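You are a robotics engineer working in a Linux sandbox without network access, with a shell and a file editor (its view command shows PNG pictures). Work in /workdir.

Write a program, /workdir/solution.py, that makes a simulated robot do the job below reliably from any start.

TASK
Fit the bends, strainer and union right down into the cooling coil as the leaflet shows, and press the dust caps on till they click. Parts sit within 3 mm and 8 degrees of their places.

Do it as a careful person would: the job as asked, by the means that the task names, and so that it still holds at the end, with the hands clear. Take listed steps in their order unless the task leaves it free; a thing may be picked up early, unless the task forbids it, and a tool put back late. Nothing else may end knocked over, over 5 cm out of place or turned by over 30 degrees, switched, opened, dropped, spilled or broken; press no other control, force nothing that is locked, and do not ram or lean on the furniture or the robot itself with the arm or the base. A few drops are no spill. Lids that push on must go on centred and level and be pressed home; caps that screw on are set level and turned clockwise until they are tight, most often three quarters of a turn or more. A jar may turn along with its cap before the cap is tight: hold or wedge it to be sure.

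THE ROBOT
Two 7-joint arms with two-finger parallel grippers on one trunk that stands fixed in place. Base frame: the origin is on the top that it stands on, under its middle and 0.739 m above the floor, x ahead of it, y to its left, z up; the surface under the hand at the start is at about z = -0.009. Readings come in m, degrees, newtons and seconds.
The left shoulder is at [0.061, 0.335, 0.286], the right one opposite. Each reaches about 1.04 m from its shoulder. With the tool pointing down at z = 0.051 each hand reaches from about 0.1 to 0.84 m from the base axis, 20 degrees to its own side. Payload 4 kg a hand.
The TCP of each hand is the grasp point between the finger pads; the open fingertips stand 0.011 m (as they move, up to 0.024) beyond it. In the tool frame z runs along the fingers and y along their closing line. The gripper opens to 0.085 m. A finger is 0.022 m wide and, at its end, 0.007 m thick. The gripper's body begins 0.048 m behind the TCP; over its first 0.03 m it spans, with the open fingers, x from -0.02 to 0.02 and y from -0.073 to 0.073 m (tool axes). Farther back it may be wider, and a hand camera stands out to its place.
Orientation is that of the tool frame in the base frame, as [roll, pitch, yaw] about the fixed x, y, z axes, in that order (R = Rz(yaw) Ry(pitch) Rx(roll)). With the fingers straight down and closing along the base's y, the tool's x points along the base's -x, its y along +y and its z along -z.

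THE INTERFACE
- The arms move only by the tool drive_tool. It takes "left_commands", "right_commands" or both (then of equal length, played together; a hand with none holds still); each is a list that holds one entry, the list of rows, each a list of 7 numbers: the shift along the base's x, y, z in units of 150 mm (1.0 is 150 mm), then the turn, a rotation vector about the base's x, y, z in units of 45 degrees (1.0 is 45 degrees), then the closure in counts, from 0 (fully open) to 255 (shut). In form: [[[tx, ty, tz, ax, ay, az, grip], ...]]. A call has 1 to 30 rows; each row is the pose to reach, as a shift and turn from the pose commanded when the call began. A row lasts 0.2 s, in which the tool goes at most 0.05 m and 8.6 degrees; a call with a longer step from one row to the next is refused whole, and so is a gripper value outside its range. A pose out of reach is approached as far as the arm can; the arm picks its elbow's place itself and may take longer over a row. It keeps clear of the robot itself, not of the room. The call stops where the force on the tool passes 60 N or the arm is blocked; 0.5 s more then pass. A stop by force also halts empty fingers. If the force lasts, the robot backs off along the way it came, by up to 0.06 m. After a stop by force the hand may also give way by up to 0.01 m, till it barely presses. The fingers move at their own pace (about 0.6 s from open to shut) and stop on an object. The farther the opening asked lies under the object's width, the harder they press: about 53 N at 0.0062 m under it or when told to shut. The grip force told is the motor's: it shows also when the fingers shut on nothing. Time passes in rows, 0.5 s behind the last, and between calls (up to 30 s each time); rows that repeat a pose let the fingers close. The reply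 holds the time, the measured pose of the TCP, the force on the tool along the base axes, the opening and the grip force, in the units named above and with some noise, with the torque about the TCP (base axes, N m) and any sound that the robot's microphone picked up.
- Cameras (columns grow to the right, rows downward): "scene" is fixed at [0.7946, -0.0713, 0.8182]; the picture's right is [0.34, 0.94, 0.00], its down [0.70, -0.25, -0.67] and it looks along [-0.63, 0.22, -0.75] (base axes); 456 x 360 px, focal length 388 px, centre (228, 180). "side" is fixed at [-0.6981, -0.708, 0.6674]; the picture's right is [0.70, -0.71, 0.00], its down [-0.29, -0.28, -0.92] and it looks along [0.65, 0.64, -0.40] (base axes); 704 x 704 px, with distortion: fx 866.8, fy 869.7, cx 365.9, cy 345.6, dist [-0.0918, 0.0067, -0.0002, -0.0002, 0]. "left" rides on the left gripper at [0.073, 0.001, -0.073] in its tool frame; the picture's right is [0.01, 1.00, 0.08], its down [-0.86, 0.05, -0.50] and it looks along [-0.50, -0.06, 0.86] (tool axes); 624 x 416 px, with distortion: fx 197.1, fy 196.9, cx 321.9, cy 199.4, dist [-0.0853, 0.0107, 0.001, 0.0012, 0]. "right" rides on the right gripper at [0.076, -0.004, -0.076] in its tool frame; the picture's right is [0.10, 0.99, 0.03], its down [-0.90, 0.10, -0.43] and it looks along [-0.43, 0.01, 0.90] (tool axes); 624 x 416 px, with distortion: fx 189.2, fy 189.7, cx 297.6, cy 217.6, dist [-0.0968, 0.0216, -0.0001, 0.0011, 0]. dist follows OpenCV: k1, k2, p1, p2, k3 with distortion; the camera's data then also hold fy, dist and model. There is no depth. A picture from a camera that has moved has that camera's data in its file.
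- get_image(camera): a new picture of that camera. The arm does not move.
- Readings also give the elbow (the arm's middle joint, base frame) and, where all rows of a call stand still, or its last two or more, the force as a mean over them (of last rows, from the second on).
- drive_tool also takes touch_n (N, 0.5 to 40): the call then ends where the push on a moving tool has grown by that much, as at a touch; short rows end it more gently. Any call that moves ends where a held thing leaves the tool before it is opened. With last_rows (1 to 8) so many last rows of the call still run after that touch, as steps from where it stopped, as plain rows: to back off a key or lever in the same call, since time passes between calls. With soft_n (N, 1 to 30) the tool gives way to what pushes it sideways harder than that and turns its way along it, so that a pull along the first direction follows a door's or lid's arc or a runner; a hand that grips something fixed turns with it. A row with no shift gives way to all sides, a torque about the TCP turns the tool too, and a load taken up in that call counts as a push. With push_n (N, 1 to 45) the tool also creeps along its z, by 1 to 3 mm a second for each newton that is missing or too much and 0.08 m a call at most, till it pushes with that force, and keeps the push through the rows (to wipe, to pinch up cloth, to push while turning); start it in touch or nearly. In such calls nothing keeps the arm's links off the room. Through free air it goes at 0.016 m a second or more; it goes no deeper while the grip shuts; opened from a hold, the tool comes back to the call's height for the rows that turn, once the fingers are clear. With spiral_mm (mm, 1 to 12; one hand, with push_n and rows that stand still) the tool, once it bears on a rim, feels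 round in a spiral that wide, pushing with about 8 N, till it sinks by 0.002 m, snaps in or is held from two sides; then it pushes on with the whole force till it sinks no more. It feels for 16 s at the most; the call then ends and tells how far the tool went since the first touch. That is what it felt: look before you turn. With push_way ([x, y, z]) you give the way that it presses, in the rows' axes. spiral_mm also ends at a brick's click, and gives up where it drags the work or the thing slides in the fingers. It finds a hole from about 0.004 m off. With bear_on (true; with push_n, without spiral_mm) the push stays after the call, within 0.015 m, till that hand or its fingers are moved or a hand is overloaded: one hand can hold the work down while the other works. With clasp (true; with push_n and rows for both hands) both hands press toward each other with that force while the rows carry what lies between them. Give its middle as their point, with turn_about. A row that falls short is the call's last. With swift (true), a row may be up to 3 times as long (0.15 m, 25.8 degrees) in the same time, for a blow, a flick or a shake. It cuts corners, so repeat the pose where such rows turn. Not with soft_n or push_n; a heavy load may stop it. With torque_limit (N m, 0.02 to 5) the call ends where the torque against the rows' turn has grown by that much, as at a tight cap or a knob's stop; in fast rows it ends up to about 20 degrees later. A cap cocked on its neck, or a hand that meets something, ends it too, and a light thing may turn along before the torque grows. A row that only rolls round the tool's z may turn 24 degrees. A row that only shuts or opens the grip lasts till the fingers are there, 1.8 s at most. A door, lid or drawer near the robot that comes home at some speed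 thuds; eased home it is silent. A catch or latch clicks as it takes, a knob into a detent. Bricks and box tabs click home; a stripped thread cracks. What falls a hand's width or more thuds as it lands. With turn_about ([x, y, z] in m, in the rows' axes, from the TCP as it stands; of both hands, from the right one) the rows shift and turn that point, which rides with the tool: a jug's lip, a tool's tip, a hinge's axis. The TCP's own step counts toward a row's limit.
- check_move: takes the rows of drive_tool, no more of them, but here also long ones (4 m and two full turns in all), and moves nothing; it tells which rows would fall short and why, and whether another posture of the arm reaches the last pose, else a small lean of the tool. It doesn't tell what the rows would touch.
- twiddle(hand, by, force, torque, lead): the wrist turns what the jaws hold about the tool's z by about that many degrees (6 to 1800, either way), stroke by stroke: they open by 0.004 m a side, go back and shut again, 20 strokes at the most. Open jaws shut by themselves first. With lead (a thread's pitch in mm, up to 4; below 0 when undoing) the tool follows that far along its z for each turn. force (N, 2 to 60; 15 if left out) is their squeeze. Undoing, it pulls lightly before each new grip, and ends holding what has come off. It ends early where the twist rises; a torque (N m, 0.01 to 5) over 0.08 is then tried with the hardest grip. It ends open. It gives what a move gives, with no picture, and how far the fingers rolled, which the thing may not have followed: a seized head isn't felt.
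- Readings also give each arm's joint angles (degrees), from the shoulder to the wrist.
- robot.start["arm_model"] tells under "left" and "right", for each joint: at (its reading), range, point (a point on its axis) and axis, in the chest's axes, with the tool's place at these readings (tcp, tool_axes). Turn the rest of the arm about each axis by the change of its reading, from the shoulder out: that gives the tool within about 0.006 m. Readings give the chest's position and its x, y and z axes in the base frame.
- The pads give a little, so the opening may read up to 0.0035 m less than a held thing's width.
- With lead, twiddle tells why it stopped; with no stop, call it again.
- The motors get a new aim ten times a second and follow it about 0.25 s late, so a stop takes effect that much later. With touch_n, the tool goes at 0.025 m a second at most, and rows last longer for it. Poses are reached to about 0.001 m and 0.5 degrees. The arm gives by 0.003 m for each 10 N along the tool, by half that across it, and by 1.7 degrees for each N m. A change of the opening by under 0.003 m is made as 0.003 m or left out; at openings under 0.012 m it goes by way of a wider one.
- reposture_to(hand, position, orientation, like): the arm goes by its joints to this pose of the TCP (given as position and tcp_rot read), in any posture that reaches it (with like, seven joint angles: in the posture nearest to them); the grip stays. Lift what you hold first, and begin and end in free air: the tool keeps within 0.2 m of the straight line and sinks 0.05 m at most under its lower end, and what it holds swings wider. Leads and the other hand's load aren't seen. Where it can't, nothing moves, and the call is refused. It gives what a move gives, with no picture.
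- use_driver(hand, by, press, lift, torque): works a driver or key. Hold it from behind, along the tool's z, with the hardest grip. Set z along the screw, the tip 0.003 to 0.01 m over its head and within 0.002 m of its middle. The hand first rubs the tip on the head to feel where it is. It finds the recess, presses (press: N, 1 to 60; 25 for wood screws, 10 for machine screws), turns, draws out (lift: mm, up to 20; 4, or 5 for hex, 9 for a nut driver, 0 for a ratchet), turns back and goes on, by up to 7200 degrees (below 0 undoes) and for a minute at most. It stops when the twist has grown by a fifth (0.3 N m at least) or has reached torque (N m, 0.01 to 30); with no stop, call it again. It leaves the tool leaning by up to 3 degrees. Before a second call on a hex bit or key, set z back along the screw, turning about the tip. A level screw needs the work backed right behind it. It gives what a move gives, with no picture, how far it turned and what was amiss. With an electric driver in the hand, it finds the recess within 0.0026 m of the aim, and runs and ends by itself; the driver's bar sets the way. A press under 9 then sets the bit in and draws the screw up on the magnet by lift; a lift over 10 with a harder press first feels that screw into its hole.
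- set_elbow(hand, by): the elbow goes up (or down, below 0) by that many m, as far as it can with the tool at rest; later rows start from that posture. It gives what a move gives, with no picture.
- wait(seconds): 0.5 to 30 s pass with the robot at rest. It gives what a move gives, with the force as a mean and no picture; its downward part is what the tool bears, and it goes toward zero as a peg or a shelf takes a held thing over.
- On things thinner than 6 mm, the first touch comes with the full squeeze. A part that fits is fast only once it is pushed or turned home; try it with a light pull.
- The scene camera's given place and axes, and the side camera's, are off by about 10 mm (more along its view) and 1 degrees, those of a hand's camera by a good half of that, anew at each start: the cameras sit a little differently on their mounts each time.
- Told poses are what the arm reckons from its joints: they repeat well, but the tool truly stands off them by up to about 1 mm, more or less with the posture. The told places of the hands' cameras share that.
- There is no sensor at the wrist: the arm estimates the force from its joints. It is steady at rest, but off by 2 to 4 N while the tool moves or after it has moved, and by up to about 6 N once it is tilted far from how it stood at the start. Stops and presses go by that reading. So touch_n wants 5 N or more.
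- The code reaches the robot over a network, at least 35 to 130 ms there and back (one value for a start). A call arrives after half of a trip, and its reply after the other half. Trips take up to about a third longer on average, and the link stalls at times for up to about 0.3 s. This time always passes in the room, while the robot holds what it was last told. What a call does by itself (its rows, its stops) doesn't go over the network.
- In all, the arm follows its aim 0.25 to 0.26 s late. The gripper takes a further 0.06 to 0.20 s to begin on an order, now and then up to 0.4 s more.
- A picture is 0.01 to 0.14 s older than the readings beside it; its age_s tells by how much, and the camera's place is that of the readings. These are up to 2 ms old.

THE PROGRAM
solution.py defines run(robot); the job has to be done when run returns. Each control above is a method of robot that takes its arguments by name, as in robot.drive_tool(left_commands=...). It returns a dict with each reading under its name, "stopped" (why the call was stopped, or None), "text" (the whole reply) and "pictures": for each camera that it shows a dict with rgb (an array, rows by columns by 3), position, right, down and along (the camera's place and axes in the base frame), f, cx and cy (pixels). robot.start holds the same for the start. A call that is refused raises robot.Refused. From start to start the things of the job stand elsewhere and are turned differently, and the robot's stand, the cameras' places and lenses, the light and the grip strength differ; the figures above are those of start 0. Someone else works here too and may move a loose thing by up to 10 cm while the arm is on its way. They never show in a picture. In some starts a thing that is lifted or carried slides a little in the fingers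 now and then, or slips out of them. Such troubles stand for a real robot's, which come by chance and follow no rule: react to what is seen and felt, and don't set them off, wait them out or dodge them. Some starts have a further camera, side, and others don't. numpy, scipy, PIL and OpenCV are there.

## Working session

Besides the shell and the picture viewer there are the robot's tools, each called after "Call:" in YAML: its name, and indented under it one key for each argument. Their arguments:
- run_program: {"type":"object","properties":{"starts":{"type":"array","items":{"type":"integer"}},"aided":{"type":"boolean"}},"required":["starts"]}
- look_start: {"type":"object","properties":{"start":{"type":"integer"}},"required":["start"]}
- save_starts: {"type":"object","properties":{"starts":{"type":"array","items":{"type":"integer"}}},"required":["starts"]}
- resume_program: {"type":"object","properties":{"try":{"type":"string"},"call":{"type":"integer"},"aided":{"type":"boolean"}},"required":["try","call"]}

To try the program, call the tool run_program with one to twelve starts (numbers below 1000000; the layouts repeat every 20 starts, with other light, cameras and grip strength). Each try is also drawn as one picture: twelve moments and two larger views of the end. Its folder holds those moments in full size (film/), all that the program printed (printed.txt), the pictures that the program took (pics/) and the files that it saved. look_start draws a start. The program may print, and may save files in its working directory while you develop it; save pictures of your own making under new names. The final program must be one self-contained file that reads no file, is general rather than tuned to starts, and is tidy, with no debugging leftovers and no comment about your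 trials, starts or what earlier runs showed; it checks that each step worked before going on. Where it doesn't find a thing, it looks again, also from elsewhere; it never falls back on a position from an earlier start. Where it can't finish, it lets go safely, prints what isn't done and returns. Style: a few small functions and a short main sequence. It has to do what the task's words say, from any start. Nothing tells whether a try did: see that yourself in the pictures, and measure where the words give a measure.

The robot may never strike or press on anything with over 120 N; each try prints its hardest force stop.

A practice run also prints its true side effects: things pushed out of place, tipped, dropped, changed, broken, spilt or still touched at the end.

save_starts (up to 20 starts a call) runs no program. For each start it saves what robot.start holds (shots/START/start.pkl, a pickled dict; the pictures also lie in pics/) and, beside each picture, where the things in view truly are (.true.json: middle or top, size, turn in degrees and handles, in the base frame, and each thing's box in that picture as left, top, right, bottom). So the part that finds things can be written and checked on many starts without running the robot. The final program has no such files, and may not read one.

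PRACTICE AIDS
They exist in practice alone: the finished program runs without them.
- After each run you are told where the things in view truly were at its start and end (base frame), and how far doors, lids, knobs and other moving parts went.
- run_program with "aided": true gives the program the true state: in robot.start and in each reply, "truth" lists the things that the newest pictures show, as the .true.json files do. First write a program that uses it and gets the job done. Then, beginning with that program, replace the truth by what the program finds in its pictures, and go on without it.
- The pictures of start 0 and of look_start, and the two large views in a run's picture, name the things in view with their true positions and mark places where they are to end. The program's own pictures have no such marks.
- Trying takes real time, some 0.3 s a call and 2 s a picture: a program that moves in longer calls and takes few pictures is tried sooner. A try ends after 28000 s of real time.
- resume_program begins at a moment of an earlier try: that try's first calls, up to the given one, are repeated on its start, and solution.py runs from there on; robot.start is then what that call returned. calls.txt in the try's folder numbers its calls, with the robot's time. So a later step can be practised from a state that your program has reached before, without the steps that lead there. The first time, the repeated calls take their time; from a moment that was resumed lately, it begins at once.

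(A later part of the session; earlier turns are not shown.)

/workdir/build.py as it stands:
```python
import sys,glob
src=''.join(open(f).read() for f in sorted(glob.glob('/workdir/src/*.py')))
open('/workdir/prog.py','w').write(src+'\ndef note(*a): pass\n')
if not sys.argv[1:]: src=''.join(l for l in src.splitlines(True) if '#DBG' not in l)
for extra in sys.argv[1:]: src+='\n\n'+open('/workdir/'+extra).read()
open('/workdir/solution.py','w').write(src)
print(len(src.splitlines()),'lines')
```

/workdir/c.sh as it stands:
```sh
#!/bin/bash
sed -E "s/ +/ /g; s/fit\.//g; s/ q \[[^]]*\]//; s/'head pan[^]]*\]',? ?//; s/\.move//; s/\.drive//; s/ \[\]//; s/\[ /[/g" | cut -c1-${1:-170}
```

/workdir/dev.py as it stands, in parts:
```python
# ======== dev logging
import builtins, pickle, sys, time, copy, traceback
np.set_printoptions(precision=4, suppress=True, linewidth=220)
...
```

Call:
run_program:
  starts: [0,2,6]
  aided: true

```text
start 0: the program ran to its end; ended at 64 s after 32 calls; force stops 0; side effects: none; picture: runs/011_start0/film.png
truly, at the start (base frame, m): copper return bend middle [0.137, 0.316, 0.021], turned 43.0 degrees; copper return bend middle [0.138, 0.161, 0.021], turned 139.0 degrees; copper return bend middle [0.222, 0.292, 0.021], turned 89.0 degrees; copper return bend middle [0.221, 0.221, 0.021], turned 89.0 degrees; copper return bend middle [0.27, 0.292, 0.021], turned 89.0 degrees; copper return bend middle [0.269, 0.22, 0.021], turned 89.0 degrees; copper return bend middle [0.365, 0.278, 0.021], turned -38.0 degrees; copper inlet strainer middle [0.193, -0.298, 0.031], turned -172.0 degrees; brass outlet union middle [0.244, -0.188, 0.026], turned 151.0 degrees; red dust cap middle [0.1, -0.148, -0.002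], turned 62.0 degrees; blue dust cap middle [0.137, -0.208, 0.01], turned -105.0 degrees; coil leaflet middle [0.531, 0.045, 0.123], turned -92.0 degrees; blue shirt middle [0.256, 0.498, 0.038], its own corners (two of the hem, then the upper outer ends) [[0.263, 0.404, -0.002], [0.237, 0.509, -0.004], [0.384, 0.416, 0.006], [0.195, 0.43, -0.004]], the middle of its top edge [0.29, 0.608, -0.001], 12% lying open; small cooling coil middle [0.228, 0.017, 0.05], turned -91.0 degrees; washing basket middle [0.279, 0.506, 0.033], turned -1.0 degrees; coil job board middle [0.256, 0.016, 0.003], turned -91.0 degrees
truly, at the end (base frame, m): copper return bend middle [0.137, 0.316, 0.021], turned 43.0 degrees; copper return bend middle [0.138, 0.161, 0.021], turned 139.0 degrees; copper return bend middle [0.222, 0.292, 0.021], turned 89.0 degrees; copper return bend middle [0.221, 0.221, 0.021], turned 89.0 degrees; copper return bend middle [0.27, 0.292, 0.021], turned 89.0 degrees; copper return bend middle [0.269, 0.22, 0.021], turned 89.0 degrees; copper return bend middle [0.365, 0.278, 0.021], turned -38.0 degrees; copper inlet strainer middle [0.193, -0.298, 0.031], turned -172.0 degrees; brass outlet union middle [0.244, -0.188, 0.026], turned 151.0 degrees; red dust cap middle [0.1, -0.148, -0.002], turned 62.0 degrees; blue dust cap middle [0.137, -0.208, 0.01], turned -105.0 degrees; small cooling coil middle [0.228, 0.017, 0.05], turned -91.0 degrees; coil job board middle [0.256, 0.016, 0.003], turned -91.0 degrees; blue shirt middle [0.256, 0.498, 0.038], its own corners (two of the hem, then the upper outer ends) [[0.263, 0.404, -0.002], [0.237, 0.509, -0.004], [0.384, 0.416, 0.006], [0.195, 0.43, -0.004]], the middle of its top edge [0.29, 0.608, -0.001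], 12% lying open; washing basket middle [0.279, 0.506, 0.033], turned -1.0 degrees
Traceback (most recent call last):
  File "solution.py", line 1434, in run
    try: _run(_Robot(robot))
         ~~~~^^^^^^^^^^^^^^^
  File "solution.py", line 1367, in run
    bench = get_to_know(arms)
  File "solution.py", line 1182, in get_to_know
    seen_from_left = copy(bench)
TypeError: 'module' object is not callable. Did you mean: 'copy.copy(...)'?

start 2: the program ran to its end; ended at 62 s after 32 calls; force stops 0; side effects: none; picture: runs/011_start2/film.png
truly, at the start (base frame, m): copper return bend middle [0.163, 0.248, 0.02], turned -73.0 degrees; copper return bend middle [0.167, 0.112, 0.02], turned -86.0 degrees; copper return bend middle [0.246, 0.27, 0.02], turned 90.0 degrees; copper return bend middle [0.245, 0.201, 0.02], turned -91.0 degrees; copper return bend middle [0.292, 0.27, 0.02], turned 89.0 degrees; copper return bend middle [0.291, 0.2, 0.02], turned 89.0 degrees; copper return bend middle [0.347, 0.297, 0.02], turned 58.0 degrees; copper inlet strainer middle [0.317, -0.275, 0.029], turned -179.0 degrees; brass outlet union middle [0.267, -0.201, 0.025], turned -170.0 degrees; red dust cap middle [0.156, -0.173, 0.009], turned -167.0 degrees; blue dust cap middle [0.196, -0.315, 0.009], turned -116.0 degrees; small cooling coil middle [0.251, 0.0, 0.048], turned -91.0 degrees; blue shirt middle [0.278, 0.481, 0.038], its own corners (two of the hem, then the upper outer ends) [[0.285, 0.387, -0.002], [0.26, 0.492, -0.004], [0.406, 0.399, 0.006], [0.218, 0.413, -0.004]], the middle of its top edge [0.312, 0.591, -0.001], 12% lying open; coil leaflet middle [0.547, -0.097, 0.123], turned -91.0 degrees; washing basket middle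 [0.301, 0.489, 0.036], turned -1.0 degrees; coil job board middle [0.279, 0.0, 0.002], turned -91.0 degrees
truly, at the end (base frame, m): copper return bend middle [0.163, 0.248, 0.02], turned -73.0 degrees; copper return bend middle [0.167, 0.112, 0.02], turned -86.0 degrees; copper return bend middle [0.246, 0.27, 0.02], turned 90.0 degrees; copper return bend middle [0.245, 0.201, 0.02], turned -91.0 degrees; copper return bend middle [0.292, 0.27, 0.02], turned 89.0 degrees; copper return bend middle [0.291, 0.2, 0.02], turned 89.0 degrees; copper return bend middle [0.347, 0.297, 0.02], turned 58.0 degrees; copper inlet strainer middle [0.317, -0.275, 0.029], turned -179.0 degrees; brass outlet union middle [0.267, -0.201, 0.025], turned -170.0 degrees; red dust cap middle [0.156, -0.173, 0.009], turned -167.0 degrees; blue dust cap middle [0.196, -0.315, 0.009], turned -116.0 degrees; small cooling coil middle [0.251, 0.0, 0.048], turned -91.0 degrees; coil job board middle [0.279, 0.0, 0.002], turned -91.0 degrees; coil leaflet middle [0.547, -0.097, 0.123], turned -91.0 degrees; blue shirt middle [0.278, 0.481, 0.038], its own corners (two of the hem, then the upper outer ends) [[0.285, 0.387, -0.002], [0.26, 0.492, -0.004], [0.406, 0.399, 0.006], [0.218, 0.413, -0.004]], the middle of its top edge [0.312, 0.591, -0.001], 12% lying open; washing basket middle [0.301, 0.489, 0.036], turned -1.0 degrees
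Traceback (most recent call last):
  File "solution.py", line 1434, in run
    try: _run(_Robot(robot))
         ~~~~^^^^^^^^^^^^^^^
  File "solution.py", line 1367, in run
    bench = get_to_know(arms)
  File "solution.py", line 1182, in get_to_know
    seen_from_left = copy(bench)
TypeError: 'module' object is not callable. Did you mean: 'copy.copy(...)'?

start 6: the program ran to its end; ended at 63 s after 32 calls; force stops 0; side effects: none; picture: runs/011_start6/film.png
truly, at the start (base frame, m): copper return bend middle [0.175, 0.292, 0.026], turned -68.0 degrees; copper return bend middle [0.139, 0.142, 0.002], turned -154.0 degrees; copper return bend middle [0.25, 0.32, 0.026], turned 95.0 degrees; copper return bend middle [0.256, 0.25, 0.026], turned 95.0 degrees; copper return bend middle [0.296, 0.324, 0.026], turned 92.0 degrees; copper return bend middle [0.302, 0.254, 0.026], turned 95.0 degrees; copper return bend middle [0.343, 0.328, 0.026], turned 95.0 degrees; copper inlet strainer middle [0.317, -0.149, 0.035], turned 114.0 degrees; brass outlet union middle [0.361, -0.246, 0.031], turned -32.0 degrees; red dust cap middle [0.167, -0.132, 0.003], turned -87.0 degrees; blue dust cap middle [0.179, -0.179, 0.003], turned -130.0 degrees; small cooling coil middle [0.282, 0.05, 0.054], turned -85.0 degrees; coil leaflet middle [0.576, 0.062, 0.129], turned -83.0 degrees; coil job board middle [0.31, 0.053, 0.008], turned -85.0 degrees; blue shirt middle [0.262, 0.532, 0.044], its own corners (two of the hem, then the upper outer ends) [[0.278, 0.439, 0.003], [0.242, 0.541, 0.001], [0.397, 0.463, 0.012], [0.208, 0.458, 0.001]], the middle of its top edge [0.285, 0.645, 0.005], 12% lying open; washing basket middle [0.284, 0.542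, 0.039], turned 5.0 degrees
truly, at the end (base frame, m): copper return bend middle [0.175, 0.292, 0.026], turned -68.0 degrees; copper return bend middle [0.139, 0.142, 0.002], turned -154.0 degrees; copper return bend middle [0.25, 0.32, 0.026], turned 95.0 degrees; copper return bend middle [0.256, 0.25, 0.026], turned 95.0 degrees; copper return bend middle [0.296, 0.324, 0.026], turned 92.0 degrees; copper return bend middle [0.302, 0.254, 0.026], turned 95.0 degrees; copper return bend middle [0.343, 0.328, 0.026], turned 95.0 degrees; copper inlet strainer middle [0.317, -0.149, 0.035], turned 114.0 degrees; brass outlet union middle [0.361, -0.246, 0.031], turned -32.0 degrees; red dust cap middle [0.167, -0.132, 0.003], turned -87.0 degrees; blue dust cap middle [0.179, -0.179, 0.003], turned -130.0 degrees; small cooling coil middle [0.282, 0.05, 0.054], turned -85.0 degrees; coil job board middle [0.31, 0.053, 0.008], turned -85.0 degrees; blue shirt middle [0.262, 0.532, 0.044], its own corners (two of the hem, then the upper outer ends) [[0.278, 0.439, 0.003], [0.242, 0.541, 0.001], [0.397, 0.463, 0.012], [0.208, 0.458, 0.001]], the middle of its top edge [0.285, 0.645, 0.005], 12% lying open; washing basket middle [0.284, 0.542, 0.039], turned 5.0 degrees; coil leaflet middle [0.576, 0.062, 0.129], turned -83.0 degrees
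Traceback (most recent call last):
  File "solution.py", line 1434, in run
    try: _run(_Robot(robot))
         ~~~~^^^^^^^^^^^^^^^
  File "solution.py", line 1367, in run
    bench = get_to_know(arms)
  File "solution.py", line 1182, in get_to_know
    seen_from_left = copy(bench)
TypeError: 'module' object is not callable. Did you mean: 'copy.copy(...)'?
```

```bash
cd /workdir && sed -i 's/import builtins, pickle, sys, time, copy, traceback/import builtins, pickle, sys, time, traceback/' dev.py && python3 build.py dev.py && ./c.sh < runs/011_start0/out.txt | tail -28
```

```text
1439 lines
 #16 30.7 r get_to_know.calibrate.touch_rim.travel.command [241.1 24.2 133.5] f [-0.5 -2.6 0.7] w 0.0 
 #17 33.6 r get_to_know.calibrate.touch_rim.feel.command [241.2 24.2 121.2] f [1.4 -0.3 -0.1] w 0.0 ["stopped in row 12 (right hand): the force on the tool changed by as 
 #18 34.9 r get_to_know.calibrate.touch_rim.feel.command [241.3 24.3 121.2] f [0.8 -1.2 0.4] w 0.0 ["stopped in row 3 (right hand): the force on the tool changed by as mu
 #19 36.1 r get_to_know.calibrate.touch_rim.command [241.1 24.3 169.2] f [0. -3.1 1.1] w 0.0 
 #20 38.3 r get_to_know.view_from_above.look_round.set_fingers.command [241.1 24.3 168.9] f [0.2 -3. 0.9] w 0.0852 
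 #21 44.7 r get_to_know.view_from_above.look_round.look_at.travel.swing.command [169.5 -219.9 241.3] f [1.1 -3.3 -0.2] w 0.0852 
 #22 picture 6 get_to_know.view_from_above.look_round.look_at
 #23 48.8 r get_to_know.view_from_above.look_round.look_at.travel.swing.command [196. -174.6 241.6] f [-1.3 -1.4 -1. ] w 0.0852 
 #24 picture 7 get_to_know.view_from_above.look_round.look_at
 #25 52.3 r get_to_know.view_from_above.look_round.look_at.travel.swing.command [248.3 -175.1 241.5] f [0.4 -3. 0. ] w 0.0852 
 #26 picture 8 get_to_know.view_from_above.look_round.look_at
 #27 55.6 r get_to_know.view_from_above.look_round.look_at.travel.swing.command [274.6 -220.3 241.7] f [-0.8 -3.4 -0.5] w 0.0852 
 #28 picture 9 get_to_know.view_from_above.look_round.look_at
 #29 59.2 r get_to_know.view_from_above.look_round.look_at.travel.swing.command [248.1 -266.1 242. ] f [0.9 -1.8 -2.2] w 0.0852 
 #30 picture 10 get_to_know.view_from_above.look_round.look_at
 #31 63.5 r get_to_know.view_from_above.look_round.look_at.travel.swing.command [195.6 -265.4 241.7] f [-0.7 -1. -1.1] w 0.0852 
 #32 picture 11 get_to_know.view_from_above.look_round.look_at
Traceback (most recent call last):
 File "solution.py", line 1434, in run
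 try: _run(_Robot(robot))
 ~~~~^^^^^^^^^^^^^^^
 File "solution.py", line 1367, in run
 bench = get_to_know(arms)
 File "solution.py", line 1182, in get_to_know
 seen_from_left = copy(bench)
TypeError: 'module' object is not callable. Did you mean: 'copy.copy(...)'?

END real 55 s
```

Call:
run_program:
  starts: [2]
  aided: true

```text
start 2: the program ran to its end; ended at 932 s after 396 calls; force stops 0; side effects: none; picture: runs/012_start2/film.png
truly, at the start (base frame, m): copper return bend middle [0.163, 0.248, 0.02], turned -73.0 degrees; copper return bend middle [0.167, 0.112, 0.02], turned -86.0 degrees; copper return bend middle [0.246, 0.27, 0.02], turned 90.0 degrees; copper return bend middle [0.245, 0.201, 0.02], turned -91.0 degrees; copper return bend middle [0.292, 0.27, 0.02], turned 89.0 degrees; copper return bend middle [0.291, 0.2, 0.02], turned 89.0 degrees; copper return bend middle [0.347, 0.297, 0.02], turned 58.0 degrees; copper inlet strainer middle [0.317, -0.275, 0.029], turned -179.0 degrees; brass outlet union middle [0.267, -0.201, 0.025], turned -170.0 degrees; red dust cap middle [0.156, -0.173, 0.009], turned -167.0 degrees; blue dust cap middle [0.196, -0.315, 0.009], turned -116.0 degrees; small cooling coil middle [0.251, 0.0, 0.048], turned -91.0 degrees; blue shirt middle [0.278, 0.481, 0.038], its own corners (two of the hem, then the upper outer ends) [[0.285, 0.387, -0.002], [0.26, 0.492, -0.004], [0.406, 0.399, 0.006], [0.218, 0.413, -0.004]], the middle of its top edge [0.312, 0.591, -0.001], 12% lying open; coil leaflet middle [0.547, -0.097, 0.123], turned -91.0 degrees; washing basket middle [0.301, 0.489, 0.036], turned -1.0 degrees; coil job board middle [0.279, 0.0, 0.002], turned -91.0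 degrees
truly, at the end (base frame, m): copper return bend middle [0.263, -0.067, 0.104], turned -91.0 degrees; copper return bend middle [0.237, -0.052, 0.104], turned -91.0 degrees; copper return bend middle [0.264, 0.051, 0.104], turned 89.0 degrees; copper return bend middle [0.249, -0.103, 0.104], turned 149.0 degrees; copper return bend middle [0.264, -0.008, 0.104], turned 89.0 degrees; copper return bend middle [0.239, 0.067, 0.104], turned 89.0 degrees; copper return bend middle [0.238, 0.007, 0.104], turned 89.0 degrees; copper inlet strainer middle [0.24, 0.111, 0.113], turned -161.0 degrees; brass outlet union middle [0.266, 0.096, 0.109], turned -169.0 degrees; red dust cap middle [0.24, 0.111, 0.14], turned -97.0 degrees; blue dust cap middle [0.266, 0.096, 0.131], turned -53.0 degrees; blue shirt middle [0.278, 0.481, 0.038], its own corners (two of the hem, then the upper outer ends) [[0.285, 0.387, -0.002], [0.26, 0.492, -0.004], [0.406, 0.399, 0.006], [0.218, 0.413, -0.004]], the middle of its top edge [0.312, 0.591, -0.001], 12% lying open; washing basket middle [0.301, 0.489, 0.036], turned -1.0 degrees
All parts are fitted.
```

```bash
cd /workdir && grep -v '^  #' runs/012_start2/out.txt | ./c.sh 330; grep -n 'touch_rim' runs/012_start2/out.txt | ./c.sh 400
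```

```text
FOUND 11 of 11 in 22 red cap [156 -173 8] t0 0.86; bend [165 249 19] t0 0.57; bend [167 113 19] t0 0.55; blue cap [196 -315 8] t0 0.94; bend [246 270 19] t0 0.43; bend [245 200 19] t0 0.37; union [267 -201 25] t0 0.64; bend [292 200 19] t0 0.41; bend [293 269 19] t0 0.37; strainer [317 -275 29] t0 0.64; bend [349 297 19] t0 0.37
examine red cap 3 [-0.3 -0.1 -0. ] [(0, 229), (0, 230), (90, 203), (90, 209), (90, 204), (90, 203)] 0.87
ends 0 0.65 1.3413614
examine blue cap 3 [-0. -0.3 -0.3] [(0, 420), (0, 422), (90, 360), (64, 334), (90, 355), (90, 358)] 0.95
ends 0 0.65 1.4315082
PLAN back bend 1 right final cost 0.8 lean 0 0 [0.2463 0.2701 0.0194] tilt 0 w 0.0118 0.5s
absent? bend 0.85 475
press 0 True -0.3
absent? bend 0.86 703
PLAN back bend 2 right final cost 0.9 lean 0 0 [0.293 0.2692 0.0194] tilt 0 w 0.0118 0.5s
absent? bend 0.7 475
press 0 True 0.8
absent? bend 0.86 694
PLAN back bend 3 right final cost 0.9 lean 0 0 [0.1646 0.2487 0.0194] tilt 0 w 0.0118 0.6s
absent? bend 0.82 515
press 0 True -0.5
absent? bend 0.82 714
PLAN cross bend right final cost 2.0 lean 0 0 [0.2448 0.2004 0.0194] tilt 0 w 0.0118 0.5s
absent? bend 0.82 475
press 0 True 0.0
absent? bend 0.82 864
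PLAN front bend 1 right final cost 1.8 lean 0 0 [0.2916 0.1996 0.0194] tilt 0 w 0.0118 0.3s
absent? bend 0.81 476
press 0 True 0.8
absent? bend 0.9 948
PLAN front bend 2 left final cost 3.0 lean 0 0 [0.3486 0.2972 0.0194] tilt 0 w 0.0118 0.3s
absent? bend 0.64 477
press 0 True -0.1
absent? bend 0.85 922
PLAN front bend 3 right final cost 8.8 lean 0 0 [0.1673 0.1127 0.0194] tilt 0 w 0.0118 0.3s
absent? bend 0.91 518
press 0 True -0.1
absent? bend 0.85 871
PLAN union left final cost 1.9 lean 0 0 [0.2665 -0.2013 0.0247] tilt 0 w 0.019 1.0s
absent? union 0.86 494
press 0 True -0.1
absent? union 0.69 953
PLAN strainer left final cost 1.8 lean 0 0 [0.3168 -0.2746 0.0288] tilt 0 w 0.0176 0.9s
absent? strainer 0.88 488
press 0 True -0.3
absent? strainer 0.77 1051
PLAN red cap left final cost 4.7 lean 0 0 [0.1552 -0.1732 0.0084] tilt 0 w 0.0151 1.4s
fitting [-0.5 0.2 0. ] (np.float64(136.64306422902538), np.float64(0.377872318722377))
examine red cap 3 [0.6 0.3 0. ] [(0, 232), (0, 232), (90, 205), (90, 204), (90, 220), (90, 217)] 0.89
ends 0 0.65 1.1878669
PLAN red cap left final cost 4.7 lean 0 0 [0.1558 -0.173 0.0084] tilt 0 w 0.0151 1.2s
absent? red cap 0.9 254
slide [0. 0. -0.7]
press 0 True -0.6
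absent? red cap 0.29 144
PLAN blue cap left final cost 5.9 lean 0 0 [0.1958 -0.3151 0.0081] tilt 0 w 0.0212 4.7s
fitting [1.2 0.8 0. ] (np.float64(100.09415856638697), np.float64(0.36491040925538987))
examine blue cap 5 [-0.1 -0.4 -0. ] [(0, 408), (0, 411), (90, 309), (64, 310), (90, 321), (90, 315)] 0.93
ends 0 0.65 1.3432693
PLAN blue cap left final cost 6.6 lean 0 0 [0.1957 -0.3155 0.0081] tilt 0 w 0.0212 6.7s
absent? blue cap 0.97 443
slide [0. 0. -1.5]
press 0 True -0.7
absent? blue cap 0.35 222
absent? bend 0.87 1816
absent? bend 0.91 1983
absent? bend 0.92 1804
absent? bend 0.85 1818
absent? bend 0.83 1658
absent? bend 0.84 1632
absent? bend 0.88 1704
absent? union 0.85 553
absent? strainer 0.86 984
absent? red cap 0.32 233
absent? blue cap 0.53 452
!! All parts are fitted.
END real 931 s
16: #14 23.7 r get_to_know.calibrate.touch_rim.set_fingers.command [272.5 -44. 259.6] f [-0.7 -0.2 -1.3] w 0.0 
17: #15 28.6 r get_to_know.calibrate.touch_rim.travel.swing.command [264. 7.2 149.9] f [1. -1. -0.7] w 0.0 
18: #16 29.6 r get_to_know.calibrate.touch_rim.travel.command [264. 6.7 124.8] f [0.5 -0.3 1.1] w 0.0 
19: #17 31.6 r get_to_know.calibrate.touch_rim.feel.command [263.9 6.9 118.3] f [0.7 -0.9 0.9] w 0.0 ["stopped in row 8 (right hand): the force on the tool changed by as much as was asked; the commanded pose now lies on the row's line, as far along as the tool got"]
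20: #18 32.8 r get_to_know.calibrate.touch_rim.feel.command [263.9 6.9 118.3] f [0.4 -0.7 0.4] w 0.0 ["stopped in row 3 (right hand): the force on the tool changed by as much as was asked; the commanded pose now lies on the row's line, as far along as the tool got"]
21: #19 34.0 r get_to_know.calibrate.touch_rim.command [263.9 6.8 160.7] f [0.5 -0.7 -0.7] w 0.0 
46: #44 84.2 l get_to_know.calibrate.touch_rim.set_fingers.command [269.4 -53.5 163.6] f [-1.2 0.6 0.4] w 0.0 
47: #45 89.0 l get_to_know.calibrate.touch_rim.travel.swing.command [263.8 7.8 150.1] f [0.7 -1.5 0.7] w 0.0 
48: #46 89.9 l get_to_know.calibrate.touch_rim.travel.command [264.1 7.7 136.3] f [0. -1.2 0.3] w 0.0 
49: #47 93.5 l get_to_know.calibrate.touch_rim.feel.command [263.7 7.9 118.7] f [-0.4 -1.5 1.3] w 0.0 ["stopped in row 15 (left hand): the force on the tool changed by as much as was asked; the commanded pose now lies on the row's line, as far along as the tool got"]
50: #48 94.7 l get_to_know.calibrate.touch_rim.feel.command [263.9 7.6 118.7] f [-0.6 -2.3 1.1] w 0.0 ["stopped in row 3 (left hand): the force on the tool changed by as much as was asked; the commanded pose now lies on the row's line, as far along as the tool got"]
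51: #49 95.9 l get_to_know.calibrate.touch_rim.command [264.3 7.3 171.5] f [0.3 -1.1 -0.6] w 0.0 
```

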